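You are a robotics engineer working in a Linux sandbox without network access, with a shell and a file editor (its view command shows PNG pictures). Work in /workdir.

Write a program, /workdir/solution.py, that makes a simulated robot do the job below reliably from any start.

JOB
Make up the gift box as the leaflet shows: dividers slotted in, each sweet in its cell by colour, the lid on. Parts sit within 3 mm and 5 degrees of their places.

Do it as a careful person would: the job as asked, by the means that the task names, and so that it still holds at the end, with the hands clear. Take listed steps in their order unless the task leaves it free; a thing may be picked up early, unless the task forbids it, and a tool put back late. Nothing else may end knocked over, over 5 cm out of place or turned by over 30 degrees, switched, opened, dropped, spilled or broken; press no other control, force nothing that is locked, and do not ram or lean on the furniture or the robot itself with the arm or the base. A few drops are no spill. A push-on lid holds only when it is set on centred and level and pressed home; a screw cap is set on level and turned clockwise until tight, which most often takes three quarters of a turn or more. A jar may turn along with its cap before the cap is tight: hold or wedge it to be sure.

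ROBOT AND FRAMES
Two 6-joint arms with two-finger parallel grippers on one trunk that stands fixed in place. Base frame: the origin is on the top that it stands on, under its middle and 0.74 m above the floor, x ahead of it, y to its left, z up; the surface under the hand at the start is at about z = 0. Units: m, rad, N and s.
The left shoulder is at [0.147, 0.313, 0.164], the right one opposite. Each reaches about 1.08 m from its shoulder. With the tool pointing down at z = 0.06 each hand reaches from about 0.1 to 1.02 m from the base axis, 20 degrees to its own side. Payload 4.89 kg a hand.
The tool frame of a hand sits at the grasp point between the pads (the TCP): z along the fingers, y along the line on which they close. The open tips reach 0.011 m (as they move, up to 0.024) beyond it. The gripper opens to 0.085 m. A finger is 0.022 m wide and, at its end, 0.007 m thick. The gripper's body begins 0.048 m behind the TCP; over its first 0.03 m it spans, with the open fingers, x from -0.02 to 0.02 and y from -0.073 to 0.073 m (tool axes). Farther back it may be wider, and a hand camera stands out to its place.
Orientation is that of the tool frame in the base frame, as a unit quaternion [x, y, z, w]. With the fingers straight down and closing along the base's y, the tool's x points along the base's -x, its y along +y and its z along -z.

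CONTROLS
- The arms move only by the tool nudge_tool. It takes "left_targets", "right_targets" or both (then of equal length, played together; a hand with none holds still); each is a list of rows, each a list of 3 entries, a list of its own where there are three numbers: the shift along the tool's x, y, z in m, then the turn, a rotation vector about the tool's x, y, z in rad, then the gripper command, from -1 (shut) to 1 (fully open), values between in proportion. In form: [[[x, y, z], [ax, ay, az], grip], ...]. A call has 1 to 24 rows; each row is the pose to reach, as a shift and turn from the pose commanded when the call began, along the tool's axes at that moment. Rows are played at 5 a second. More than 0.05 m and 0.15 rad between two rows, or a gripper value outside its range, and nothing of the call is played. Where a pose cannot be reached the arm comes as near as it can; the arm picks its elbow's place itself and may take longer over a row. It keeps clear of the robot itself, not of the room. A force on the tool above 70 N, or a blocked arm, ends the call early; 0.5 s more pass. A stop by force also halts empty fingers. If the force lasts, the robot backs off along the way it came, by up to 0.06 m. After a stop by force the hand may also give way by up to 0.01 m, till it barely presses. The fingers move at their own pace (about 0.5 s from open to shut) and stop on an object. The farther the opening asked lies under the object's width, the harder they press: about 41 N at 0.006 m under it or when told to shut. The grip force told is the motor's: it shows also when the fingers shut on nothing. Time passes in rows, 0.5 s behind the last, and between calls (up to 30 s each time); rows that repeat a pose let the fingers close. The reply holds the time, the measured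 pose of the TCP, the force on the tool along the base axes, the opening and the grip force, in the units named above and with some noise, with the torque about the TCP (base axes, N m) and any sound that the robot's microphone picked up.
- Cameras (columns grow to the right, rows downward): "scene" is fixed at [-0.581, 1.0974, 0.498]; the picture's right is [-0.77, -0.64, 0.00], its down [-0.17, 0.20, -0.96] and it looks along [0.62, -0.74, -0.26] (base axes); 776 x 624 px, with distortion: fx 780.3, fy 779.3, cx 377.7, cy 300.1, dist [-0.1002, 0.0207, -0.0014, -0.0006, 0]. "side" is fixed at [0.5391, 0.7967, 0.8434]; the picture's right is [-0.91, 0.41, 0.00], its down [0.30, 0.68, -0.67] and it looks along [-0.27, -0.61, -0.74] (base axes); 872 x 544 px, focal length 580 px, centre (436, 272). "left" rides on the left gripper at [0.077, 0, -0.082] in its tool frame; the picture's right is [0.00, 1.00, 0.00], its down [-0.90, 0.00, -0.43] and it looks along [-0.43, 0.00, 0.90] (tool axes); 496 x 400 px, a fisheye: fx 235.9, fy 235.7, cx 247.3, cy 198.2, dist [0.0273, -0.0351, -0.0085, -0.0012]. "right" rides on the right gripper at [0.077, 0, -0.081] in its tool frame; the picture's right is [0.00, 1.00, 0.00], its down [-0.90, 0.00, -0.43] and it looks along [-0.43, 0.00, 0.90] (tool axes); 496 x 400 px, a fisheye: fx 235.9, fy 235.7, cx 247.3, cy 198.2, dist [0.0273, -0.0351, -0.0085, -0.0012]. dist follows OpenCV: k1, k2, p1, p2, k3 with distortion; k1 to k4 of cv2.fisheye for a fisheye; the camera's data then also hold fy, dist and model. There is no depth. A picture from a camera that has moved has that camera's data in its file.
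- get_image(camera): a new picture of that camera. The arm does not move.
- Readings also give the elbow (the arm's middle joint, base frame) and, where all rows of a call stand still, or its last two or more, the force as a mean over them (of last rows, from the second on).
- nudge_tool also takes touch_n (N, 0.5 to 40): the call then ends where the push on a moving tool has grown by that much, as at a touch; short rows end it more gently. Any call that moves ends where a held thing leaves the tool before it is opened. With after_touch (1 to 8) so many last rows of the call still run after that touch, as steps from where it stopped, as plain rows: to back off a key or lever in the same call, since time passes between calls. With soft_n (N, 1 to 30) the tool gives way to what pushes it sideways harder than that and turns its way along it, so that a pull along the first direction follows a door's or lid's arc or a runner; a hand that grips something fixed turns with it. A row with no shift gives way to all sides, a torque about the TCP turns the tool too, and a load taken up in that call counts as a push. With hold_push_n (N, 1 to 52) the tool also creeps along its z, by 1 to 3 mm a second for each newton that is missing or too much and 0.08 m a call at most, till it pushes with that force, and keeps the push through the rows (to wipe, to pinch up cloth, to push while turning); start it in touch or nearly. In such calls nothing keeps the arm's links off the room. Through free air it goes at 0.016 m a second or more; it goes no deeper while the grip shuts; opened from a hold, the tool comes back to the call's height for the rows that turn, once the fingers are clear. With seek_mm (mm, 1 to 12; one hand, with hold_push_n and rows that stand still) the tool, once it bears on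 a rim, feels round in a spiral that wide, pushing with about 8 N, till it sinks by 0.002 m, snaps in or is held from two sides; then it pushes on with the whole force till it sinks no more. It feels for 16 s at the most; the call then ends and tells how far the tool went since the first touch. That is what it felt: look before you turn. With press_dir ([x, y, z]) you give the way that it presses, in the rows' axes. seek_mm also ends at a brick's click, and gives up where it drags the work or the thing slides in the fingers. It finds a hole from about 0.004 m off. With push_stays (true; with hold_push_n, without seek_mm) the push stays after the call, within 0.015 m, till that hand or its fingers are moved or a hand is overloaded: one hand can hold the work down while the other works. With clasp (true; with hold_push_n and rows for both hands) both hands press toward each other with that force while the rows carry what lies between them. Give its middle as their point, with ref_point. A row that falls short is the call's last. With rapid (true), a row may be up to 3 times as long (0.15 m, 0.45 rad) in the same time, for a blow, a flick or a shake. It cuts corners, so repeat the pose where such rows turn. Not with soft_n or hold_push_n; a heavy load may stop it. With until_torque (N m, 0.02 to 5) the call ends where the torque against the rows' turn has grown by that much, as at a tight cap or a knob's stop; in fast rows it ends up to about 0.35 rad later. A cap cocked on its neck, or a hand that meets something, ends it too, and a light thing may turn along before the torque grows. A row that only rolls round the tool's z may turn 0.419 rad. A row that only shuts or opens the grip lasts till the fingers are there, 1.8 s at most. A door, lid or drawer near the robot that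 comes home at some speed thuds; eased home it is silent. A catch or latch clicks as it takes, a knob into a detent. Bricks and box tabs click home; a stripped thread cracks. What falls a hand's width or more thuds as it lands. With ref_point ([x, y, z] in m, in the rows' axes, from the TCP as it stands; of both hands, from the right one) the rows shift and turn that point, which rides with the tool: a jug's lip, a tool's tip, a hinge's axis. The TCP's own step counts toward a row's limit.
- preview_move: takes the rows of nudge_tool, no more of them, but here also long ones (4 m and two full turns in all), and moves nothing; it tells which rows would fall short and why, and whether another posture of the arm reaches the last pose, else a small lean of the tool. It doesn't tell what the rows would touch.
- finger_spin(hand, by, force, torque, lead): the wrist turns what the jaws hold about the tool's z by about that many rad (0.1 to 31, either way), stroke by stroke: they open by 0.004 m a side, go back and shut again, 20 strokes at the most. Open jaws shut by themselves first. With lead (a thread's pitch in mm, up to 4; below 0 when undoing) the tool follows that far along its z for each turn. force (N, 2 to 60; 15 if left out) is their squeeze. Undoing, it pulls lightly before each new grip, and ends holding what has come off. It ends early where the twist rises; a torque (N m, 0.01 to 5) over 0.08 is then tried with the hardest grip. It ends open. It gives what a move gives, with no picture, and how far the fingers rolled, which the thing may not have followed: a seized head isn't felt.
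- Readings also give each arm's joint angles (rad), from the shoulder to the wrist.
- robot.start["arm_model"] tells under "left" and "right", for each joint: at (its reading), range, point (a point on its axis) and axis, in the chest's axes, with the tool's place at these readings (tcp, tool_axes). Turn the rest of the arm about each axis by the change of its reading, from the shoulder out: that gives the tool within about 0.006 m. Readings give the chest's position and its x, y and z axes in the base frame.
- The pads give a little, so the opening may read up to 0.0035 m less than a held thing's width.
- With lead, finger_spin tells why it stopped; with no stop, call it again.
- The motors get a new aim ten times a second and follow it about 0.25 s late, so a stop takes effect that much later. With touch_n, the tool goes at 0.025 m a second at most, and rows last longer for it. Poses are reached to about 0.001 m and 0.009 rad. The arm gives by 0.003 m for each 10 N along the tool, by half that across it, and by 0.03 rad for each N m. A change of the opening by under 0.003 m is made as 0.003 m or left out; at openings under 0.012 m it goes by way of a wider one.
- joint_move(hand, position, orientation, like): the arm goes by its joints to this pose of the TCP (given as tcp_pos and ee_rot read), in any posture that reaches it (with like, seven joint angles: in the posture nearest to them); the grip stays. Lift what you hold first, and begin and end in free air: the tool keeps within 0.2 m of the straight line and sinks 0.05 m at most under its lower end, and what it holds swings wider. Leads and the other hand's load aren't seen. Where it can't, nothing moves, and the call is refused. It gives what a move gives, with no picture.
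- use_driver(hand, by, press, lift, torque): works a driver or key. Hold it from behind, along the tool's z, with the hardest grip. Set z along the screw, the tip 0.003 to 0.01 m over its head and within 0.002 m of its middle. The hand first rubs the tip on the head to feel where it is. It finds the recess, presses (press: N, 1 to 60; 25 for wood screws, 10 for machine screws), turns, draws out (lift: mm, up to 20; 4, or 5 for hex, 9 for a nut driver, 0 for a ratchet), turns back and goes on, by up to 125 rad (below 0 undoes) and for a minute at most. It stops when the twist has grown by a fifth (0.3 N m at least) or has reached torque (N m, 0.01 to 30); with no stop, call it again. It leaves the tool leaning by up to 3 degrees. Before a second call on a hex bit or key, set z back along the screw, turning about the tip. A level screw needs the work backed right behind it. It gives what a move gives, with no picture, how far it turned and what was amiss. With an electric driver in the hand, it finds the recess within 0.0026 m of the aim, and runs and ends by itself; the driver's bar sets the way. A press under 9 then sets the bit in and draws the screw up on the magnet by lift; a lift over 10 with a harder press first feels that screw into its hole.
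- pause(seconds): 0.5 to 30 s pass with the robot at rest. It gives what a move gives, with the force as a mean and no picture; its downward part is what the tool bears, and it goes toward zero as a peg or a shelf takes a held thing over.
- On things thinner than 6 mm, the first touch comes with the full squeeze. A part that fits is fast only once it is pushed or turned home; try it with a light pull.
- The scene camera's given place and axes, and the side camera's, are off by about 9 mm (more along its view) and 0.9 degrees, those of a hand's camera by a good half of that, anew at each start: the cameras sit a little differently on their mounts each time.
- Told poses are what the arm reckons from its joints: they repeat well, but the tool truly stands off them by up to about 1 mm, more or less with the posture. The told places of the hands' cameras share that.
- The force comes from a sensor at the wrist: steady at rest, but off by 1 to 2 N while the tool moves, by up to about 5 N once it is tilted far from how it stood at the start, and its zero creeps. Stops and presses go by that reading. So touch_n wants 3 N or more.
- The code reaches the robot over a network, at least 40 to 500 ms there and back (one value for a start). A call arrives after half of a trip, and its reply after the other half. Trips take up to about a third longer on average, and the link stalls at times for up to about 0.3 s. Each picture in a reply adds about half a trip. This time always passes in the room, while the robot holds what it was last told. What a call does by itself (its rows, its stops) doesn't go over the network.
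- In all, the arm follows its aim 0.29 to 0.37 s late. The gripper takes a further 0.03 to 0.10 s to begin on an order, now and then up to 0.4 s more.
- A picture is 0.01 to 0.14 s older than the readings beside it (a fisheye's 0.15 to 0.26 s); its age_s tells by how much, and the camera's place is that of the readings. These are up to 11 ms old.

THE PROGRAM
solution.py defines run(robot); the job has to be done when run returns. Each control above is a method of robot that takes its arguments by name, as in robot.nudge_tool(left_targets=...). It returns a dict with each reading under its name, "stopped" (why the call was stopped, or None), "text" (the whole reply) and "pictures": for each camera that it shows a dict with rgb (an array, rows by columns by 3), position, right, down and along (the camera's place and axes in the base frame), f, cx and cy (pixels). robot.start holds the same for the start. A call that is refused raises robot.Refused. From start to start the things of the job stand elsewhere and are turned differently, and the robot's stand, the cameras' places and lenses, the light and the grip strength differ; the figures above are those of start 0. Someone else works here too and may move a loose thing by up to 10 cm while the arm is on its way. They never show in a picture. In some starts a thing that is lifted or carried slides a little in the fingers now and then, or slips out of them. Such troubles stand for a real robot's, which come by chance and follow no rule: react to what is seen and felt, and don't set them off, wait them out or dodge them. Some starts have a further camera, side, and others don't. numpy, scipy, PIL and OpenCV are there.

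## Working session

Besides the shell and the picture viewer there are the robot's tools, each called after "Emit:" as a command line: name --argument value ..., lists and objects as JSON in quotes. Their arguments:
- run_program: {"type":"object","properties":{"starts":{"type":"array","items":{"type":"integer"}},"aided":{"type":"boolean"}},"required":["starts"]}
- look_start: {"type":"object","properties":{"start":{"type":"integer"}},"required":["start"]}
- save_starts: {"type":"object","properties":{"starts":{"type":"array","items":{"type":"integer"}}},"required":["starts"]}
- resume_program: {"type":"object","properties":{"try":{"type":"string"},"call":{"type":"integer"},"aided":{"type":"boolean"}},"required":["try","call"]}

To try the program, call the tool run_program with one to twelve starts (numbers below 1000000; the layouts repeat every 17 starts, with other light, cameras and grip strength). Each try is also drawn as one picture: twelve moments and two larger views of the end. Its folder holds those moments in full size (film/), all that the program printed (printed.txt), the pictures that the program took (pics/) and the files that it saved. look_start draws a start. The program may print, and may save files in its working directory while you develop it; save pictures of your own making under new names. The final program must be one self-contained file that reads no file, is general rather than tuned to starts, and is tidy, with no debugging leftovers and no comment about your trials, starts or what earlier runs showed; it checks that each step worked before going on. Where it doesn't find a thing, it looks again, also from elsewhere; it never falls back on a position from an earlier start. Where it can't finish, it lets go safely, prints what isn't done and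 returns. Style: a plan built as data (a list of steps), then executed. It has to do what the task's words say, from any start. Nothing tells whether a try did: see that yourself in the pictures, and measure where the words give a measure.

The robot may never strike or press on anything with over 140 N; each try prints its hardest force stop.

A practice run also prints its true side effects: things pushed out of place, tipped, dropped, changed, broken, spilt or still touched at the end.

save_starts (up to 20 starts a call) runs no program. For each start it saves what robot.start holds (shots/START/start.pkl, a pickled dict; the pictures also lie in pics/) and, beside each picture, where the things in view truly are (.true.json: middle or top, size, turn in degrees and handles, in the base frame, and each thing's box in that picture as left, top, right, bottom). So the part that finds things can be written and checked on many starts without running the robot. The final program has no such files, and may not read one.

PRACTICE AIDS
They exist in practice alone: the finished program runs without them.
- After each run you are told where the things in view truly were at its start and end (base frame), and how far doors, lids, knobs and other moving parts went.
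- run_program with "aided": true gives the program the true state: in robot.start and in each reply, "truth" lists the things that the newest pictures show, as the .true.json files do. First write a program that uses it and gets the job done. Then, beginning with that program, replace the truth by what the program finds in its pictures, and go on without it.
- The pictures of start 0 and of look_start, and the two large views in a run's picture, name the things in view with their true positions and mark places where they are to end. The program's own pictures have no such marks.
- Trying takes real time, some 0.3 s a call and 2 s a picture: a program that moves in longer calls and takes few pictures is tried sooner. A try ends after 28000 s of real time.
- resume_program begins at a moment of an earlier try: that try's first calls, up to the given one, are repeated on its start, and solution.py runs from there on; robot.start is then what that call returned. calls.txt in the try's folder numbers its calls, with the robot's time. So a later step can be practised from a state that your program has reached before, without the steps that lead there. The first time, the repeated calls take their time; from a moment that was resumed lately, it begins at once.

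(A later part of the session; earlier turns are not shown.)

```bash
cd /workdir && ls && wc -l src/*.py solution.py && cat build.sh && cat src/a_head.py src/b_view.py
```

```text
__pycache__
base.py
build.sh
calls.py
dev.py
dump.py
exp.py
exp2.py
fit0.py
geo.py
held.py
job.py
lib.py
logwrap.py
mont.py
pics
pics.py
resume.py
runs
shots
solution.py
src
start0
t.py
t2.py
v
   148 src/a_head.py
   217 src/b_view.py
   154 src/c_box.py
    89 src/c_stray.py
    67 src/d_sweets.py
    95 src/e_tumbled.py
   229 src/m_hand.py
  1861 solution.py
  2860 total
#!/bin/bash
# build.sh MAIN : library + MAIN + logging
cd /workdir; cat src/[a-m]_*.py > lib.py; cat lib.py $1 logwrap.py > solution.py; python3 -m py_compile solution.py
"""Makes up the gift box as its leaflet shows: dividers, sweets, lid."""
from dataclasses import dataclass, replace
from itertools import permutations, product

import cv2
import numpy as np
from scipy.ndimage import map_coordinates
from scipy.spatial.transform import Rotation

# Sizes of the parts, in m. A part's x is its long side, its z points up.
BOX_HALF = np.array([0.111, 0.099])
BOX_INNER = np.array([0.103, 0.091])
BOX_RIM = 0.046
BOX_FLOOR = 0.006
GROOVE = np.array([0.035, 0.031])
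CELL = 2 * GROOVE
DIVIDER_HALF = {"long": 0.106, "short": 0.094}
DIVIDER_HEIGHT = 0.024
DIVIDER_THICK = 0.004
RACK_FLOOR = 0.008
PLUG_HALF = np.array([0.1025, 0.0905])
PLUG_WIDTH = 0.01
PLUG_DEPTH = 0.006
LID_TOP = 0.009
HANDLE_HALF = np.array([0.034, 0.007])
HANDLE_TOP = 0.031
SWEET_HEIGHT = 0.031
SWEET_WIDTH = 0.04
TRAY_FLOOR = 0.004

AXES = np.eye(3)
UP = AXES[2]


# ---------------------------------------------------------------- geometry

def wrap(angle, period=2 * np.pi):
    return (angle + period / 2) % period - period / 2


def turn(vector):
    return Rotation.from_rotvec(vector).as_matrix()


def turn_vector(matrix):
    return Rotation.from_matrix(matrix).as_rotvec()


def apart(one, other):
    """The distance of two points, seen from above."""
    return float(np.hypot(one[0] - other[0], one[1] - other[1]))


def heading(yaw):
    return np.array([np.cos(yaw), np.sin(yaw), 0.0])


@dataclass(frozen=True)
class Frame:
    """A place and three axes."""
    pos: np.ndarray
    rot: np.ndarray

    @staticmethod
    def flat(x, y, yaw, z=0.0):
        return Frame(np.array([x, y, z], float), turn(yaw * UP))

    @property
    def yaw(self):
        return np.arctan2(self.rot[1, 0], self.rot[0, 0])

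    def at_height(self, z):
        return replace(self, pos=np.array([self.pos[0], self.pos[1], z]))

    def facing(self, yaw):
        """The same place of a part that looks alike from both ends, with its x nearest to that yaw."""
        return self if np.cos(self.yaw - yaw) > 0 else self @ Frame.flat(0, 0, np.pi)

    def to_world(self, points):
        return np.asarray(points) @ self.rot.T + self.pos

    def to_local(self, points):
        return (np.asarray(points) - self.pos) @ self.rot

    def __matmul__(self, other):
        return Frame(self.to_world(other.pos), self.rot @ other.rot)

    def inverse(self):
        return Frame(-self.pos @ self.rot, self.rot.T)

    def moved(self, step):
        """Shifted by step[:3] and turned by step[3:6], along its own axes."""
        return Frame(self.to_world(step[:3]), self.rot @ turn(step[3:6]))


DOWNWARD = np.diag([-1.0, 1.0, -1.0])


@dataclass(frozen=True)
class Pose:
    """A tool pose. The fingers point down, leaning by `lean` toward the heading `yaw` and by `roll` to the
    left of it. The hand's camera lies on the side opposite that heading. The yaw is not wrapped."""
    pos: np.ndarray
    yaw: float
    lean: float = 0.0
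    roll: float = 0.0

    @staticmethod
    def of(frame, rough_yaw):
        yaw, pitch, roll = Rotation.from_matrix(frame.rot @ DOWNWARD).as_euler("ZYX")
        return Pose(frame.pos, rough_yaw + wrap(yaw - rough_yaw), -pitch, roll)

    @property
    def angles(self):
        return np.array([self.yaw, self.lean, self.roll])

    @property
    def frame(self):
        return Frame(self.pos, Rotation.from_euler("ZYX", self.angles * [1, -1, 1]).as_matrix() @ DOWNWARD)

    @property
    def fingers(self):
        return self.frame.rot[:, 2]

    def shifted(self, step):
        return replace(self, pos=self.pos + step)

    def backed(self, distance):
        return self.shifted(-distance * self.fingers)

    def at_height(self, z):
        return replace(self, pos=np.array([self.pos[0], self.pos[1], z]))


def spot(x, y, z, yaw=0.0, lean=0.0):
    return Pose(np.array([x, y, z], float), yaw, lean)


@dataclass
class Block:
    """An obstacle: a cuboid about a frame, grown by `rounding` on all sides."""
    frame: Frame
    half: tuple
    rounding: float = 0.0

    def distance(self, points):
        outside = np.maximum(np.abs(self.frame.to_local(points)) - self.half, 0)
        return np.linalg.norm(outside, axis=1).min() - self.rounding

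# ---------------------------------------------------------------- pictures

GREY = np.float32([0.3, 0.5, 0.2])
WOODY = np.float32([0.0, 1.0, -0.7])
RED = np.float32([1.0, -1.0, 0.0])


def picture_axes(picture):
    axes = np.array([picture["right"], picture["down"], picture["along"]]).T
    return Rotation.from_matrix(axes).as_matrix()


class Camera:
    """A hand's camera: how it sits on the tool, as told and as measured."""

    def __init__(self, picture, tool):
        self.told = tool.inverse() @ Frame(np.asarray(picture["position"]), picture_axes(picture))
        self.mount = self.told
        self.calibrated = False


class View:
    """One fisheye picture, with the tool's pose at that time."""

    def __init__(self, picture, camera, tcp, opening):
        self.camera = camera
        self.rgb = cv2.GaussianBlur(picture["rgb"].astype(np.float32), (0, 0), 0.6)
        self.grey = self.rgb @ GREY
        self.log = np.log(self.rgb + 8)
        self.focal = np.array([picture["f"], picture["fy"]])
        self.centre = np.array([picture["cx"], picture["cy"]])
        self.dist = picture["dist"]
        self.tool = Frame(np.asarray(tcp, float), picture_axes(picture) @ camera.told.rot.T)
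        self.clear = self._clear_pixels(opening)

    @property
    def eye(self):
        return self.tool @ self.camera.mount

    def _radius(self, angle):
        k, a2 = self.dist, angle * angle
        return angle * (1 + a2 * (k[0] + a2 * (k[1] + a2 * (k[2] + a2 * k[3]))))

    def project(self, points, eye=None):
        q = (eye or self.eye).to_local(points)
        r = np.maximum(np.hypot(q[..., 0], q[..., 1]), 1e-9)
        angle = np.minimum(np.arctan2(r, q[..., 2]), 1.35)
        return q[..., :2] * (self._radius(angle) / r)[..., None] * self.focal + self.centre

    def rays(self, pixels):
        d = (np.asarray(pixels, float) - self.centre) / self.focal
        r = np.maximum(np.linalg.norm(d, axis=-1), 1e-9)
        table = np.linspace(0, 1.35, 400)
        angle = np.interp(r, self._radius(table), table)
        local = np.concatenate([d * (np.sin(angle) / r)[..., None], np.cos(angle)[..., None]], -1)
        return local @ self.eye.rot.T

    def on_plane(self, pixels, z):
        rays, origin = self.rays(pixels), self.eye.pos
        return origin + rays * ((z - origin[2]) / np.minimum(rays[..., 2], -1e-3))[..., None]

    def _clear_pixels(self, opening):
        """True where the picture shows the room, not the gripper or the lens's rim."""
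        rows, cols = self.grey.shape
        mask = np.zeros((rows, cols), np.uint8)
        cv2.circle(mask, tuple(int(v) for v in self.centre), int(cols / 2) - 6, 1, -1)
        mask[:3], mask[-3:] = 0, 0
        pad, tip = opening / 2, tip_reach(opening)
        margin = 0.001 if self.camera.calibrated else 0.005
        solids = [(0.011, [(pad, tip), (pad + 0.007, tip), (pad + 0.007, tip - 0.04), (pad, tip - 0.04)]),
                  (0.008, [(pad, tip - 0.006), (pad + 0.013, tip - 0.006), (pad + 0.013, tip - 0.04)]),
                  (0.02, [(pad, tip - 0.04), (pad + 0.013, tip - 0.04), (0.02, -0.07), (0.006, -0.07)]),
                  (0.014, [(pad + 0.01, tip - 0.038), (pad + 0.032, tip - 0.047), (pad + 0.036, -0.085),
                           (0.02, -0.085)]),
                  (0.02, [(0, -0.062), (0.05, -0.062), (0.05, -0.1), (0, -0.1)])]
        for half, corners in solids:
            for side in (1, -1):
                points = [(x, side * y + dy, z + margin) for y, z in corners
                          for x in (half + margin, -half) for dy in (-margin, margin)]
                pixels = self.project(np.array(points), self.camera.mount)
                cv2.fillConvexPoly(mask, cv2.convexHull(pixels.astype(np.int32)), 0)
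        return mask.astype(bool)

    def sees(self, pixels):
        rows, cols = self.clear.shape
        u, v = np.rint(pixels[..., 0]).astype(int), np.rint(pixels[..., 1]).astype(int)
        return self.clear[np.clip(v, 0, rows - 1), np.clip(u, 0, cols - 1)]

    def from_above(self, frame, half, cell, image=None):
        """The picture laid onto the xy plane of `frame`, and where that is valid.
        Columns run along its x and rows along its y, both from -half to half."""
        ticks = np.arange(-round(half / cell), round(half / cell) + 1) * cell
        x, y = np.meshgrid(ticks, ticks)
        pixels = self.project(frame.to_world(np.stack([x, y, 0 * x], -1))).astype(np.float32)
        flat = cv2.remap(self.rgb if image is None else image, pixels[..., 0], pixels[..., 1], cv2.INTER_LINEAR)
        return flat, self.sees(pixels)


def tip_reach(opening):
    """How far the finger tips stand beyond the TCP."""
    return np.sqrt(0.0571 ** 2 - (opening / 2 - 0.005) ** 2) - 0.0325


# ---------------------------------------------------------------- fitting outlines to pictures

class Outline:
    """Edges of a part as sample points. A segment is given by its two ends, the way toward its
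    brighter side, and the normals of a face that has to look at the camera and of one that must not.
    Brightness is the mix `tint` of red, green and blue."""

    def __init__(self, segments, tint=GREY, spacing=0.004):
        samples = []
        for start, end, bright, shown, hidden in segments:
            length = np.linalg.norm(end - start)
            for t in np.linspace(0, 1, max(3, round(length / spacing) + 1)):
                samples.append([start + t * (end - start), (end - start) / length, bright, shown, hidden])
        self.points, self.along, self.bright, self.shown, self.hidden = np.array(samples).transpose(1, 0, 2)
        self.tint = tint


@dataclass
class Matches:
    """The samples of an outline that a picture should show, those that were found, and where."""
    view: View
    visible: np.ndarray
    found: np.ndarray
    pixels: np.ndarray
    normals: np.ndarray

    def misses(self, outline, frame, eye, bloom):
        drawn = self.view.project(frame.to_world(outline.points[self.found]), eye)
        return ((drawn - self.pixels) * self.normals).sum(1) - bloom


def match_edges(view, outline, frame, reach):
    """Looks for each visible sample's edge within `reach` pixels across it."""
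    points = frame.to_world(outline.points)
    pixels = view.project(points)
    along = view.project(points + 1e-4 * outline.along @ frame.rot.T) - pixels
    along /= np.linalg.norm(along, axis=1, keepdims=True) + 1e-12
    normals = along[:, ::-1] * [-1, 1]
    bright = view.project(points + 1e-4 * outline.bright @ frame.rot.T) - pixels
    normals *= np.where((bright * normals).sum(1) < 0, -1, 1)[:, None]
    to_eye = frame.to_local(view.eye.pos) - outline.points
    facing = ((to_eye * outline.shown).sum(1) > 0) & ((to_eye * outline.hidden).sum(1) <= 0)
    visible = np.flatnonzero(facing & view.sees(pixels + 2 * normals) & view.sees(pixels - 2 * normals))
    pixels, along, normals = pixels[visible], along[visible], normals[visible]
    if not len(visible):
        return Matches(view, visible, visible, pixels, normals)

    offsets = np.arange(-reach - 1, reach + 1.01, 0.25)
    profile = 0
    for slide in (-1, 0, 1):
        spots = (pixels[:, None] + offsets[:, None] * normals[:, None] + slide * along[:, None]).astype(np.float32)
        profile = profile + cv2.remap(view.rgb, spots[..., 0], spots[..., 1], cv2.INTER_CUBIC) / 3
    change = profile[:, 5:] - profile[:, :-5]
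    slope = change @ outline.tint
    offsets = (offsets[5:] + offsets[:-5]) / 2
    best = np.clip(slope.argmax(1), 1, len(offsets) - 2)
    before, peak, after = (slope[np.arange(len(best)), best + k] for k in (-1, 0, 1))
    where = offsets[best] + 0.125 * (before - after) / np.minimum(before - 2 * peak + after, -1e-6)
    found = (peak > 3.5) & (peak >= before) & (peak >= after)
    return Matches(view, visible, visible[found], (pixels + where[:, None] * normals)[found], normals[found])


def robust_solve(misses, spread, scale, rounds=4):
    """Gauss-Newton from zero with Cauchy weights; `spread` is each unknown's prior range."""
    spread = np.asarray(spread, float)
    x = np.zeros(len(spread))
    free = np.flatnonzero(spread)
    for _ in range(rounds):
        r = misses(x)
        jacobian = np.stack([(misses(x + 1e-6 * np.eye(len(x))[k]) - r) / 1e-6 for k in free], 1)
        weighted = jacobian / (1 + (r / scale) ** 2)[:, None]
        prior = np.diag((scale / spread[free]) ** 2)
        x[free] -= np.linalg.solve(weighted.T @ jacobian + prior, weighted.T @ r + prior @ x[free])
    return x


@dataclass
class Fit:
    """The support is the share of visible samples that agree with the pictures, and `weakest` is
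    the smaller of these shares on the edges along x and on those along y."""
    frame: Frame
    count: int = 0
    support: float = 0.0
    weakest: float = 0.0


ON_TABLE = (0.02, 0.02, 0, 0, 0, 0.2)


def fit_outline(views, outline, frame, freedom=ON_TABLE, reaches=(6, 3, 2, 1.5), calibrate=False):
    """Moves `frame` till the outline lies on the pictures' edges. With `calibrate`, the mount of
    the views' camera is fitted too."""
    camera = views[0].camera
    spread = [*freedom, 0.3] + [0.005 * calibrate] * 3 + [0.01 * calibrate] * 3
    for reach in reaches:
        matches = [match_edges(view, outline, frame, reach) for view in views]

        def misses(x):
            part, mount = frame.moved(x[:6]), camera.mount.moved(x[7:])
            return np.concatenate([m.misses(outline, part, m.view.tool @ mount, x[6]) for m in matches])

        found = np.concatenate([m.found for m in matches])
        if len(found) < 10:
            return Fit(frame)
        x = robust_solve(misses, spread, max(reach / 4, 0.35))
        agreeing = found[np.abs(misses(x)) < 0.8]
        frame = frame.moved(x[:6])
        if calibrate:
            camera.mount = camera.mount.moved(x[7:])
    visible = np.concatenate([m.visible for m in matches])
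    agree, shown = (np.abs(outline.along[samples, :2]).sum(0) for samples in (agreeing, visible))
    return Fit(frame, len(agreeing), len(agreeing) / len(visible), min(agree / np.maximum(shown, 20)))
```

```bash
cd /workdir && cat src/m_hand.py && cat src/logwrap.py 2>/dev/null || cat logwrap.py
```

```text
# ---------------------------------------------------------------- the hands

FULL_OPENING = 0.085
WRIST_LENGTH = 0.242
TRAVEL_HEIGHT = 0.11
REST_HEIGHT = 0.33
ELBOW_ROOM = 0.31


class Trouble(Exception):
    """A step did not go as it should."""


@dataclass
class Load:
    """What a hand holds: the part's frame in the tool's, and the pose at which to put it back."""
    held: Frame
    origin: Pose


def hand_points(pose, opening):
    """Points on the outside of the fingers, the gripper's body and the camera."""
    tip, pad = tip_reach(opening), opening / 2
    rows = [(0.011, pad, tip), (0.011, pad + 0.007, tip), (0.011, pad + 0.007, tip - 0.025),
            (0.008, pad + 0.012, tip - 0.011), (0.008, pad + 0.012, tip - 0.03), (0.02, pad + 0.012, tip - 0.045),
            (0.014, pad + 0.032, tip - 0.047), (0.02, 0.01, -0.048), (0.04, 0.02, -0.078)]
    points = [(x, side * y, z) for half, y, z in rows for side in (1, -1) for x in np.linspace(-half, half, 7)]
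    return pose.frame.to_world(points + [(x, y, -0.075) for x in (0.06, 0.08, 0.1) for y in (-0.02, 0, 0.02)])


def room(pose, opening, blocks):
    """How far the hand would be from the nearest of the blocks."""
    points = hand_points(pose, opening)
    return min(block.distance(points) for block in blocks)


def clear_of_back(pose):
    """Whether a leaning wrist stays in front of the leaflet and the wall behind the work."""
    x, _, z = pose.backed(WRIST_LENGTH).pos
    return x < max(pose.pos[0] + 0.02, 0.44 + 0.25 * z)


class Hand:
    def __init__(self, robot, side):
        self.robot, self.side = robot, side
        self.sign = 1 if side == "left" else -1
        self.base = np.array(robot.start["arm_model"][side]["point"][0]) * [1, 1, 0]
        self.rest = spot(0.38, self.sign * 0.55, REST_HEIGHT)
        self.asked_opening = FULL_OPENING
        self.load = None
        self._read(robot.start)
        self.free_force = self.force
        self.camera = Camera(robot.start["pictures"][side], self.tool)

    # ------------------------------------------------------------ readings

    def _read(self, reply):
        def reading(name):
            return np.array(reply[f"{self.side}_{name}"], float)

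        self.tool = Frame(reading("tcp_pos"), Rotation.from_quat(reading("ee_rot")).as_matrix())
        self.force = reading("mean force" if f"{self.side}_mean force" in reply else "wrist_force")[2]
        self.torque = reading("torque")
        self.opening, self.squeeze = float(reading("width")), float(reading("grip_force"))
        self.stopped = reply["stopped"]
        joints = reading("joint angles")
        self.pose = Pose.of(self.tool, self.sign * (joints[6] - joints[0]))

    def wait(self):
        self._read(self.robot.pause(seconds=0.6))

    def tare(self):
        self.wait()
        self.free_force = self.force

    @property
    def push(self):
        """How hard the tool presses down."""
        return self.force - self.free_force

    @property
    def gripping(self):
        return self.squeeze > 0.5 and self.opening > 0.002

    def look(self):
        picture = self.robot.get_image(camera=self.side)["pictures"][self.side]
        return View(picture, self.camera, self.tool.pos, self.opening)

    def off(self, pose):
        """How far the tool, or a point beside it, is from where it would be at that pose."""
        return np.linalg.norm([*(pose.pos - self.pose.pos), *((pose.angles - self.pose.angles) * [0.1, 0.1, 0.03])])

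    # ------------------------------------------------------------ planning

    def neutral_yaw(self, pos):
        """The yaw at which the last joint stands in the middle of its range."""
        x, y = (pos - self.base)[:2]
        return np.arctan2(y, x) + self.sign * np.arcsin(min(1.0, 0.134 / np.hypot(x, y)))

    def easy_yaw(self, pos, yaw, period=np.pi):
        neutral = self.neutral_yaw(pos)
        return neutral + wrap(yaw - neutral, period)

    def pose_for(self, tool):
        pose = Pose.of(tool, 0)
        return replace(pose, yaw=self.easy_yaw(pose.pos, pose.yaw, 2 * np.pi))

    def twist(self, pose):
        return abs(pose.yaw - self.neutral_yaw(pose.pos))

    def outward(self, pos):
        return heading(np.arctan2(pos[1] - self.base[1], pos[0] - self.base[0]))

    def _wide(self, pose):
        return pose.shifted(max(ELBOW_ROOM - apart(pose.pos, self.base), 0) * self.outward(pose.pos))

    def route(self, goal):
        """The poses that lead to the goal: over the things on the table and around the arm's own foot.
        A hand that leans or carries something turns midway, well in front of the leaflet."""
        start, end = (pose.at_height(max(pose.pos[2], 0 if self.load else TRAVEL_HEIGHT)) for pose in (self.pose, goal))
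        turning = abs(start.yaw - end.yaw) > 0.5
        if apart(start.pos, end.pos) < 0.12 and not turning:
            return [start, end, goal]
        midway = np.minimum((self._wide(start).pos + self._wide(end).pos) / 2, [0.32, np.inf, np.inf])
        bulky = self.load or min(start.lean, end.lean) < -0.35
        pivot = [replace(pose, pos=midway) for pose in (start, end) if turning and bulky]
        return [start, *(self._wide(pose) for pose in (start, *pivot, end)), end, goal]

    def _path(self, poses, stride, swing):
        path, last = [], self.pose
        for pose in poses:
            steps = max(np.linalg.norm(pose.pos - last.pos) / stride, np.abs(pose.angles - last.angles).sum() / swing)
            for t in np.linspace(0, 1, int(np.ceil(steps)) + 1)[1:]:
                path.append(Pose(last.pos + t * (pose.pos - last.pos), *(last.angles + t * (pose.angles - last.angles))))
            last = pose
        return path or [last]

    def _row(self, frame, origin):
        grip = float(np.clip(2 * self.asked_opening / FULL_OPENING - 1, -1, 1))
        step = origin.inverse() @ frame
        return [step.pos.tolist(), turn_vector(step.rot).tolist(), grip]

    def can_reach(self, goal, *further):
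        """Whether the arm can travel to the goal and go on through the further poses."""
        path = self._path([*self.route(goal), *further], 0.4, 0.8)
        if not all(clear_of_back(pose) for pose in (goal, *further)):
            return False
        try:
            reply = self.robot.preview_move(**{self.side + "_targets": [self._row(p.frame, self.tool) for p in path]})
        except self.robot.Refused:
            return False
        return "fall short" not in reply["text"]

    def can_pick(self, pose, lift):
        """Whether the arm can come down onto the pose and rise again, with a little to spare."""
        spare = pose.shifted(-0.004 * self.outward(pose.pos))
        return self.twist(pose) < 3.3 and self.can_reach(pose.shifted(lift * UP), spare, spare.shifted(lift * UP))

    # ------------------------------------------------------------ moving

    def _send(self, rows, **options):
        try:
            self._read(self.robot.nudge_tool(**{self.side + "_targets": rows}, **options))
        except self.robot.Refused as refusal:
            raise Trouble(f"the {self.side} hand could not move: {refusal}") from refusal

    def _play(self, rows, **options):
        self._send(rows, **options)
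        if self.load and not self.gripping:
            raise Trouble(f"it has slipped out of the {self.side} hand")
        if self.stopped and "as much as was asked" not in self.stopped:
            raise Trouble(f"the {self.side} hand was stopped: {self.stopped}")

    def go(self, *poses, stride=0.03, **options):
        """Moves through the poses on straight lines. False if it ends early, at a touch that was asked for."""
        path, origin = self._path(poses, stride, 0.11), self.tool
        while path:
            part, path = path[:22], path[22:]
            rows = [self._row(pose.frame, origin) for pose in part]
            self._play(rows + rows[-1:] * (not path), **options)
            if self.stopped:
                return False
            origin = part[-1].frame
        if self.off(poses[-1]) > 0.008:
            raise Trouble(f"the {self.side} hand fell short of {poses[-1].pos.round(3)}")
        return True

    def travel(self, goal):
        self.go(*self.route(goal))

    def settle(self, pose, tolerance=0.0008):
        """Goes to a pose nearby, and corrects till it is there as exactly as the arm can."""
        for attempt in range(5):
            if self.off(pose) < tolerance + 0.0001 * attempt:
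                return
            self.go(pose, stride=0.01)

    def nudge(self, steps):
        """Plays steps (x, y, z, yaw), each along the base's axes and from where the tool stands now."""
        self._play([self._row(Frame(self.tool.pos + step[:3], turn(step[3] * UP) @ self.tool.rot), self.tool)
                    for step in np.asarray(steps, float)])

    def lower(self, depth):
        self.nudge([(0, 0, -depth, 0)] * 3)

    def rise(self, height):
        self.nudge([(0, 0, height * t * t, 0) for t in np.linspace(0.2, 1, 7)] + [(0, 0, height, 0)])

    def press_down(self, force, lowest, step):
        """Lowers the tool step by step till it presses with that force. False if it gets to `lowest` first."""
        while self.push < force:
            if self.pose.pos[2] < lowest:
                return False
            self.lower(step)
        return True

    def set_opening(self, opening):
        self.asked_opening = opening
        for _ in range(3):
            self._send([self._row(self.tool, self.tool)] * 3)
            if not self.stopped:
                return
        raise Trouble(f"the {self.side} fingers were stopped: {self.stopped}")

    def let_go(self, play):
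        self.load = None
        self.set_opening(self.opening + play)

# ---- development logging ----
import pickle as _pk, traceback as _tb
class _Log:
    def __init__(s, robot):
        s._r = robot; s.log = []; s.Refused = robot.Refused; s.n = 0
        s.start = robot.start; s._add('start', {}, robot.start)
    def _add(s, name, kw, r):
        q = {k: v for k, v in r.items() if k != 'pictures'}
        q['pictures'] = {c: dict(p, rgb=cv2.imencode('.png', p['rgb'])[1]) for c, p in r.get('pictures', {}).items() if c in ('left', 'right') or name != 'start'}
        s.log.append((name, kw, q))
    def __getattr__(s, name):
        f = getattr(s._r, name)
        def g(**kw):
            s.n += 1
            try: r = f(**kw)
            except s.Refused as e:
                print('REFUSED', name, e); raise
            s._add(name, kw, r)
            return r
        return g
_NOTES = []
def note(*a):
    def f(x):
        if isinstance(x, np.ndarray): return np.array2string(x, precision=3 if np.abs(x).max() < 0.5 else 1, suppress_small=True, separator=',').replace(' ', '')
        if isinstance(x, (float, np.floating)): return f'{x:.3f}'
        if isinstance(x, tuple): return ' '.join(map(f, x))
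        return str(x)
    _NOTES.append(f'{len(LOG.log) - 1} ' + f(a))
_run = run
def run(robot):
    global LOG
    LOG = _Log(robot)
    try: _run(LOG)
    finally: _pk.dump(LOG.log, open('log.pkl', 'wb')); open('notes.txt', 'w').write('\n'.join(_NOTES) + '\n')
```

```bash
cd /workdir && sed -n 1,420p job.py
```

```text
# ---------------------------------------------------------------- the bench

CARRY_HEIGHT = BOX_RIM + 0.015
WALL = (BOX_HALF + BOX_INNER) / 2
SURVEY_RADIUS = 0.17
FLIPS = [Frame.flat(0, 0, 0), Frame.flat(0, 0, np.pi)]
BOX_AREA = np.array([0.33, -0.03, 0])
BOX_SPOTS = [spot(0.36, -0.03, 0.26, 0, -0.2), spot(0.35, 0.08, 0.24, -0.5, -0.3), spot(0.35, -0.14, 0.24, 0.5, -0.3)]


def line_in_box(kind, offsets, side, z=0.0):
    """A frame in the box that runs as a divider of this kind does, at one of the offsets from the middle."""
    if kind == "long":
        return Frame.flat(0, side * offsets[1], 0, z)
    return Frame.flat(side * offsets[0], 0, np.pi / 2, z)


def divider_block(kind, frame):
    return Block(frame @ DIVIDER_MIDDLE, (DIVIDER_HALF[kind], DIVIDER_THICK / 2, DIVIDER_HEIGHT / 2))


def sweet_block(top):
    return Block(Frame.flat(*top[:2], 0, top[2] - SWEET_WIDTH / 2), (0, 0, 0), SWEET_WIDTH / 2)


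def swing(way, size, turned=0.0):
    """Steps to and fro, ending where they began."""
    return [(*(t * size * way), t * turned) for t in (0.33, 0.67, 1, 0.5, 0, -0.33, -0.67, -1, -0.5, 0, 0, 0)]


def circle(size):
    return [(*(size * heading(a)), 0) for a in np.arange(13) * np.pi / 6] + [(0, 0, 0, 0)] * 3


class Bench:
    """The two hands, and what is known about the things in front of them."""

    def __init__(self, robot):
        self.left, self.right = Hand(robot, "left"), Hand(robot, "right")
        self.box = None
        self.racked = {}     # kind: frames of dividers in the holder
        self.slotted = []    # kind and frame in the box, of each divider that is in
        self.loose = []      # sweets outside the box
        self.vacated = []    # where the tops of the sweets were that have been taken
        self.filled = {}     # cell: whether its sweet was seen to stand right
        self.lost = None     # where a part left the hand that is not in its place

    def other(self, hand):
        return self.left if hand is self.right else self.right

    def use(self, hand):
        """Gives the hand, once the other one is out of its way."""
        other = self.other(hand)
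        if other.off(other.rest) > 0.01:
            other.travel(other.rest)
        return hand

    def looks(self, hand, spots):
        """Pictures from those of the spots that the hand can get to."""
        if not hand.load:
            hand.asked_opening = FULL_OPENING
        for pose in spots:
            if hand.can_reach(pose):
                hand.travel(pose)
                yield hand.look()

    def survey(self, hand, place):
        """Pictures of a place from three sides."""
        x, y = np.clip(place[0] + 0.08, 0.3, 0.44), place[1]
        corners = [(x, y + 0.09), (x, y - 0.09), (min(x + 0.12, 0.44) if x < 0.38 else x - 0.1, y)]
        views = list(self.looks(self.use(hand), [spot(*corner, 0.17, 0, -0.3) for corner in corners]))
        if len(views) < 2:
            raise Trouble(f"the {hand.side} hand can't get a look at {place[:2].round(2)}")
        if self.in_box(place, 0.05) and not self.track_box(views):
            self.locate_box(hand)
        return views

    def locate_box(self, hand):
        spots = [replace(hand.pose, pos=pose.pos) for pose in BOX_SPOTS] if hand.load else BOX_SPOTS
        for view in self.looks(hand, spots):
            fit = find_box(view, BOX_AREA, 0.25)
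            if fit:
                self.box = Frame.flat(*fit.frame.pos[:2], fit.frame.yaw).facing(self.box.yaw if self.box else 0)
                return
        raise Trouble("the box was not found")

    def track_box(self, views):
        """Measures the box anew. False if the pictures don't show it where it was."""
        fit = fit_outline(views, BOX_TOP, self.box)
        note('track', fit.support, fit.weakest, self.box.to_local(fit.frame.pos) * 1000, wrap(fit.frame.yaw - self.box.yaw))
        if fit.support > 0.55 and fit.weakest > 0.4:
            self.box = fit.frame
        return self.box is fit.frame

    def hover(self, hand, aim):
        """Goes to the pose that `aim` gives for the box where it now is, and gives a picture from there."""
        confirmed = False
        for _ in range(3):
            hand.travel(aim())
            view, before = hand.look(), self.box
            if self.track_box([view]) or confirmed:
                return view
            opening = hand.asked_opening
            self.locate_box(hand)
            hand.asked_opening, confirmed = opening, apart(before.pos, self.box.pos) < 0.004
        raise Trouble("the box is not where it was seen")

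    def in_box(self, point, margin=0.0):
        return bool(np.all(np.abs(self.box.to_local(point)[:2]) < BOX_HALF + margin))

    def cell_top(self, cell):
        """Where the top of the sweet in this cell belongs."""
        return self.box.to_world([*(CELL * cell), BOX_FLOOR + SWEET_HEIGHT])

    def blocks(self):
        """What the hands must not run into."""
        walls = [Block(self.box @ line_in_box(kind, WALL, side), (half, 0.004, BOX_RIM))
                 for kind, half in zip(("long", "short"), BOX_HALF) for side in (1, -1)]
        tops = [sweet.top for sweet in self.loose] + [self.cell_top(cell) for cell, done in self.filled.items() if done]
        return (walls + [divider_block(kind, self.box @ place) for kind, place in self.slotted]
                + [sweet_block(top) for top in tops])

    def over(self, hand, place, height):
        """The pose that holds the hand's load level over `place`, a frame in the box, with its foot at that height."""
        return hand.pose_for(self.box @ place.at_height(height) @ hand.load.held.inverse())

    def level(self, hand, place, height):
        """Comes from that height to press the load onto the box's rim. That sets it level in the
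        fingers, and tells how high it is in them."""
        self.hover(hand, lambda: self.over(hand, place, height))
        hand.tare()
        hand.go(self.over(hand, place, BOX_RIM + 0.005), stride=0.003, touch_n=9)
        hand.lower(0)
        if not hand.press_down(8, self.over(hand, place, BOX_RIM - 0.006).pos[2], 0.001):
            raise Trouble("it did not meet the box's rim")
        part = hand.tool @ hand.load.held
        note('level', (part.pos[2] - BOX_RIM) * 1000, part.rot[2, :2], hand.push)
        hand.load.held = hand.tool.inverse() @ Frame.flat(*part.pos[:2], part.yaw, BOX_RIM)
        hand.rise(0.009)

    def sink(self, hand, place, ledges, gentle, wiggles):
        """Lowers the load from just over the rim to `place`, slowly at the heights `ledges` where it may
        catch. Held up, it plays the wiggles in turn. Gives whether it is home, and the torque felt at the rim."""
        offset = self.over(hand, place, 0).pos[2]
        hand.tare()
        free, loaded, wiggles = [hand.torque], [], list(wiggles)
        while (foot := hand.pose.pos[2] - offset) > place.pos[2] - 0.005:
            above, entering = foot - place.pos[2], foot > BOX_RIM - 0.009
            note('sink', foot * 1000, hand.push, hand.torque)
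            if entering:
                (loaded if hand.push > 0.7 else free).append(hand.torque)
            if hand.push < (7 if above < 0.004 else gentle if entering else 3.5):
                near = entering or any(-0.003 < foot - z < 0.006 for z in (*ledges, place.pos[2])) or above < 0
                hand.lower(0.001 if near or hand.push > 1.5 else 0.0035)
            elif above < 0.002 or not wiggles:
                return above < 0.002, np.mean(loaded or free, 0) - np.mean(free, 0)
            else:
                note('wiggle', len(wiggles))
                hand.nudge(wiggles.pop(0))
        raise Trouble("it met nothing where it should sit")

    def recover(self):
        """After a step has failed: sets down what is held, raises the hands, and forgets what may have moved."""
        self.racked, self.loose = {}, []
        for hand in sorted((self.left, self.right), key=lambda hand: hand.load is not None):
            hand.wait()
            for action in (self._put_back, self._withdraw):
                try:
                    action(hand)
                except Trouble as trouble:
                    print(f"  while recovering: {trouble}")
                    if hand.load and not hand.gripping:
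                        self.lost, hand.load = hand.tool.pos, None

    def _put_back(self, hand):
        if hand.load and hand.gripping:
            hand.rise(0.04)
            above = hand.load.origin.at_height(hand.load.origin.pos[2] + CARRY_HEIGHT)
            if hand.can_reach(above):
                hand.travel(above)
            hand.tare()
            hand.press_down(2.5, 0.02, 0.002)
        if hand.load:
            self.lost, hand.load = hand.tool.pos, None

    @staticmethod
    def _withdraw(hand):
        if hand.pose.pos[2] < TRAVEL_HEIGHT + 0.02 and not hand.load:
            if hand.gripping:
                hand.let_go(0.005 if hand.opening > 0.03 else 0.012)
            hand.go(hand.pose.backed(0.04), stride=0.008)
            hand.go(hand.pose.at_height(max(hand.pose.pos[2], TRAVEL_HEIGHT + 0.03)))


def clear_hands(bench):
    for hand in (bench.right, bench.left):
        hand.go(hand.pose.at_height(REST_HEIGHT if hand.pose.pos[2] > 0.2 else 0.15))
        hand.travel(hand.rest)


def calibrate(bench, side):
    """Measures how the hand's camera sits, by looking at the empty box from several sides."""
    hand = bench.use(getattr(bench, side))
    hand.camera.mount = hand.camera.told
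    bench.locate_box(hand)
    yaw = hand.easy_yaw(bench.box.pos, bench.box.yaw, np.pi / 2)
    views = []
    for quarters, height, lean in ((0, 0.09, 0), (-1, 0.09, 0), (0, 0.2, -0.4), (1, 0.12, -0.3)):
        hand.go(Pose(bench.box.pos + height * UP, yaw + quarters * np.pi / 2, lean))
        views.append(hand.look())
    fit = fit_outline(views, EMPTY_BOX, bench.box, reaches=(12, 8, 4, 2.5, 2, 1.5), calibrate=True)
    note('calib', fit.support, hand.camera.mount.pos)
    if fit.support < 0.8:
        raise Trouble("the pictures of the box do not agree")
    hand.camera.calibrated, bench.box = True, fit.frame


def clamp(hand, part, width):
    """Shuts the fingers on a rigid part, which they turn square to them and pull to their middle."""
    hand.set_opening(0)
    note('clamp', hand.opening, hand.squeeze)
    if not hand.gripping or not width - 0.0035 < hand.opening < width + 0.002:
        raise Trouble("the fingers did not get hold of it")
    held = hand.tool.inverse() @ part
    across = held.rot[:, np.abs(held.rot[1]).argmax()]
    squaring = turn(np.cross(across * np.sign(across[1]), AXES[1]))
    held = Frame(np.zeros(3), squaring) @ held
    return replace(held, pos=held.pos - (held @ DIVIDER_MIDDLE).pos * AXES[1])


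def measure_load(hand, view, outline, freedom):
    fit = fit_outline([view], outline, view.tool @ hand.load.held, freedom, (4, 3, 2, 1.5))
    note('held', fit.support, (view.tool @ hand.load.held).to_local(fit.frame.pos) * 1000, wrap(fit.frame.yaw - (view.tool @ hand.load.held).yaw))
    if fit.support > 0.4:
        hand.load.held = view.tool.inverse() @ fit.frame


# ---------------------------------------------------------------- dividers

RACK_AREA = np.array([0.23, -0.28, 0])
RACK_SPOTS = [spot(0.29, -0.25, 0.26, 0, -0.3), spot(0.38, -0.33, 0.26, 0, -0.3), spot(0.3, -0.2, 0.18, -0.8, -0.1),
              spot(0.38, -0.42, 0.18, 0.3, -0.5)]
MEETING = np.array([0.33, 0.0, 0.1])

# Ways to take a divider, as the tool's lean and its distance from the middle. Leaning lets the arm reach close to
# its own foot. Seated fingers must miss the crossing dividers, and a flat divider's middle is left to the other hand.
CENTRED_GRIPS = [(0, 0), (-0.26, 0), (0.26, 0), (-0.26, 0.008), (-0.5, 0.004), (-0.65, 0)]
GRIPS = {"long": CENTRED_GRIPS + [(-0.26, 0.03), (-0.5, 0.03), (-0.65, 0.03), (-0.78, 0.035), (-0.65, 0.05),
                                  (-0.78, 0.05), (-0.65, 0.07), (-0.78, 0.07), (0, 0.06), (0, -0.06)],
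         "short": CENTRED_GRIPS + [(-0.65, 0.012), (-0.78, 0.012), (0, 0.055), (0, -0.055), (-0.4, 0.06)],
         "flat": [(0, along) for along in (0.055, -0.055, 0.07, -0.07, 0.043, -0.043, 0, 0.083, -0.083)]
         + [(lean, along) for lean in (-0.3, -0.55, -0.75) for along in (0.055, 0.07, 0.083, 0)]}


def lies_flat(divider):
    return abs(divider.rot[2, 1]) > abs(divider.rot[2, 2])


def in_holder(bench, divider):
    return divider.rot[2, 2] > 0.97 and abs(divider.pos[2] - RACK_FLOOR) < 0.004 and not bench.in_box(divider.pos)


def sideways(held, along=0.0):
    """The freedom of a divider between the fingers to shift and to swing toward one of them."""
    axis, freedom = np.abs(held.rot[1]).argmax(), np.zeros(6)
    freedom[[0, axis, 6 - axis]] = along, 0.005, 0.04
    return freedom


def racked_divider(bench, kind):
    views = []
    if not bench.racked.get(kind):
        for view in bench.looks(bench.use(bench.right), RACK_SPOTS):
            views.append(view)
            if len(views) > 1:
                bench.racked = {each: [frame for _, frame in find_racked(views[-2:], each, RACK_AREA, 0.25)
                                       if not bench.in_box(frame.pos, 0.01)] for each in DIVIDER}
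                if bench.racked[kind]:
                    break
    return (bench.racked[kind].pop(0), []) if bench.racked.get(kind) else None


def fallen_divider(bench, kind, places):
    """A divider that is neither in the holder nor in its grooves, and the other dividers around it."""
    for place in places:
        views = bench.survey(bench.right, place)
        slotted = [(bench.box @ frame @ DIVIDER_MIDDLE).pos for _, frame in bench.slotted]
        strays = {each: [frame for frame in find_strays(views, each, place, SURVEY_RADIUS)
                         if all(np.linalg.norm((frame @ DIVIDER_MIDDLE).pos - middle) > 0.009 for middle in slotted)]
                  for each in DIVIDER}
        for divider in strays[kind]:
            if not in_holder(bench, divider):
                return divider, [divider_block(each, frame) for each in strays for frame in strays[each]
                                 if frame is not divider]
    return None


def divider_poses(hand, kind, divider):
    """Poses at which the hand could take the divider from above, the best first."""
    sides = [divider @ DIVIDER_MIDDLE @ Frame(np.zeros(3), turn(k * np.pi / 2 * AXES[0])) for k in range(4)]
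    top = max(sides, key=lambda side: side.rot[2, 2])
    top = top @ Frame(np.zeros(3), turn(-np.clip(np.arctan2(*top.rot[2, 1:]), -0.15, 0.15) * AXES[0]))
    easy = hand.easy_yaw(top.pos, top.yaw)
    other = easy - np.pi * np.sign(easy - hand.neutral_yaw(top.pos))
    for lean, along in GRIPS["flat" if lies_flat(divider) else kind]:
        grip = spot(along, 0, 0.0245 * np.cos(lean) + 0.004 * abs(lean) - 0.0045, 0, lean)
        for yaw in (easy, other, 2 * easy - other):
            yield Pose.of(top.facing(yaw) @ grip.frame, yaw)


def close_in(hand, kind, divider, pose, back, along):
    """Looks at the divider from afar and from the offset `back`, and gives it and the pose to grip it."""
    grip, views = divider.inverse() @ pose.frame, []
    for last in (False, True):
        views.append(hand.look())
        fit = fit_outline(views, DIVIDER[kind], divider, sideways(grip.inverse(), along), (5, 3, 2, 1.5))
        note('divider', fit.support, divider.to_local(fit.frame.pos) * 1000, turn_vector(divider.rot.T @ fit.frame.rot))
        if fit.support < 0.4:
            raise Trouble(f"the {kind} divider is not where it was seen")
        divider, pose = fit.frame, Pose.of(fit.frame @ grip, pose.yaw)
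        hand.settle(pose.shifted(back), 0.0015 if last else 0.0008)
    return divider, pose


def take_divider(bench, kind):
    """Gives the hand that has taken a divider of this kind."""
    if bench.lost is None:
        found = racked_divider(bench, kind) or fallen_divider(bench, kind, [bench.box.pos, RACK_AREA])
    else:
        found = fallen_divider(bench, kind, [bench.lost, bench.box.pos]) or racked_divider(bench, kind)
    if not found:
        bench.lost = None
        raise Trouble(f"no {kind} divider was found")
    divider, neighbours = found
    width = DIVIDER_HEIGHT if lies_flat(divider) else DIVIDER_THICK
    opening, lift = width + 0.018, max(CARRY_HEIGHT - divider.pos[2], 0.04)
    hand, blocks = bench.use(bench.right), bench.blocks() + neighbours
    poses = sorted(divider_poses(hand, kind, divider), key=lambda pose: -min(room(pose, opening, blocks) // 0.001, 3))
    pose = next((pose for pose in poses if hand.can_pick(pose, lift)), None)
    if not pose:
        raise Trouble(f"the {kind} divider is out of reach")
    note('grip', lies_flat(divider), pose.angles, divider.to_local(pose.pos) * 1000, room(pose, opening, blocks))
    hand.asked_opening = opening
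    hand.travel(pose.shifted(lift * UP))
    divider, pose = close_in(hand, kind, divider, pose, 0.03 * UP, 0.003)
    hand.tare()
    if hand.go(pose.shifted(0.008 * UP), stride=0.004, touch_n=4):
        hand.lower(0)
        hand.press_down(2, pose.pos[2] + 0.0007, 0.0013)
    note('reached', (hand.pose.pos - pose.pos) * 1000, hand.push)
    if hand.pose.pos[2] > pose.pos[2] + 0.009:
        raise Trouble(f"something is in the way to the {kind} divider")
    if hand.push > 1.5:
        hand.lower(-0.0022)
    hand.load = Load(clamp(hand, divider, width), hand.pose)
    hand.go(hand.pose.shifted(lift * UP), stride=0.01)
    return hand


def hand_over(bench, giver, kind):
    """Passes the divider to the other hand, which grips it a quarter turn nearer to its top edge."""
    taker, held = bench.other(giver), giver.load.held
    facing = Pose(MEETING, 0, 0, -taker.sign * np.pi / 4)
    middles = [Frame(MEETING, turn(k * np.pi * UP) @ turn((2 * j + 1) * np.pi / 4 * AXES[0]))
               for k in (0, 1) for j in range(4)]
    for middle in sorted(middles, key=lambda middle: middle.rot[:, 2] @ facing.fingers):
        shown = giver.pose_for(middle @ DIVIDER_MIDDLE.inverse() @ held.inverse())
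        if shown.fingers[2] < 0 < shown.fingers[1] * taker.sign and giver.can_reach(shown):
            break
    else:
        raise Trouble("the hands can't meet")
    giver.travel(shown)
    divider = giver.tool @ held
    along = giver.pose.backed(0.02).pos[0] - MEETING[0]
    pose = facing.shifted((-1 if along > 0 else 1) * max(0.055 - abs(along), 0) * AXES[0]).backed(0.019)
    width = DIVIDER_THICK if abs(divider.rot[:, 2] @ pose.fingers) > 0.7 else DIVIDER_HEIGHT
    taker.asked_opening = width + 0.022
    taker.travel(pose.backed(0.08))
    divider, pose = close_in(taker, kind, divider, pose, -0.04 * pose.fingers, 0)
    if not taker.go(pose, stride=0.005, touch_n=5):
        raise Trouble("the hands got in each other's way")
    taken = clamp(taker, divider, width)
    taker.load = Load(taken, Pose(bench.box.pos + 0.04 * UP, taker.easy_yaw(bench.box.pos, bench.box.yaw + 0.7)))
    giver.let_go(0.016)
    giver.go(giver.pose.backed(0.07), stride=0.012)
    return bench.use(taker)


def choose_places(bench, hand, kind, side):
    """The divider's place in its grooves, and a wall to level it on, turned so that the arm reaches both."""
    groove = line_in_box(kind, GROOVE, side, BOX_FLOOR)
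    walls = sorted((line_in_box(kind, WALL, each) for each in (side, -side)), key=lambda wall: (bench.box @ wall).pos[0])
    for flip in sorted(FLIPS, key=lambda flip: hand.twist(bench.over(hand, groove @ flip, 0))):
        for wall in walls:
            stops = [(wall, CARRY_HEIGHT), (wall, BOX_RIM), (groove, BOX_RIM), (groove, BOX_FLOOR)]
            if hand.can_reach(*(bench.over(hand, place @ flip, height) for place, height in stops)):
                return groove @ flip, wall @ flip
    raise Trouble("its grooves are out of reach")


def work_into_grooves(bench, hand, kind, place, wall):
    """If one end catches on the rim, the torque tells which, and the next try is farther toward the other end."""
    ledges = [BOX_FLOOR + DIVIDER_HEIGHT] if kind == "short" else []
    height = max(CARRY_HEIGHT, (hand.tool @ hand.load.held).pos[2])
    for correction in (0.0025, 0.002, 0.0015, 0.0015, 0):
        bench.level(hand, wall, height)
        view = bench.hover(hand, lambda: bench.over(hand, place, BOX_RIM + 0.006))
        measure_load(hand, view, DIVIDER[kind], sideways(hand.load.held))
        hand.settle(bench.over(hand, place, BOX_RIM + 0.003))
        along, across = (bench.box @ place).rot.T[:2]
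        wiggles = [swing(across, 0.0015), swing(along, 0.0018), circle(0.002), swing(along, 0.003), swing(across, 0, 0.02)]
        home, torque = bench.sink(hand, place, ledges, 1.6, wiggles)
        note('home', home, (hand.tool @ hand.load.held).pos[2] * 1000, torque @ across)
        if home:
            return
        if abs(torque @ across) > 0.06:
            hand.load.held = hand.load.held @ Frame.flat(-correction * np.sign(torque @ across), 0, 0)
        height = BOX_RIM + 0.032
```

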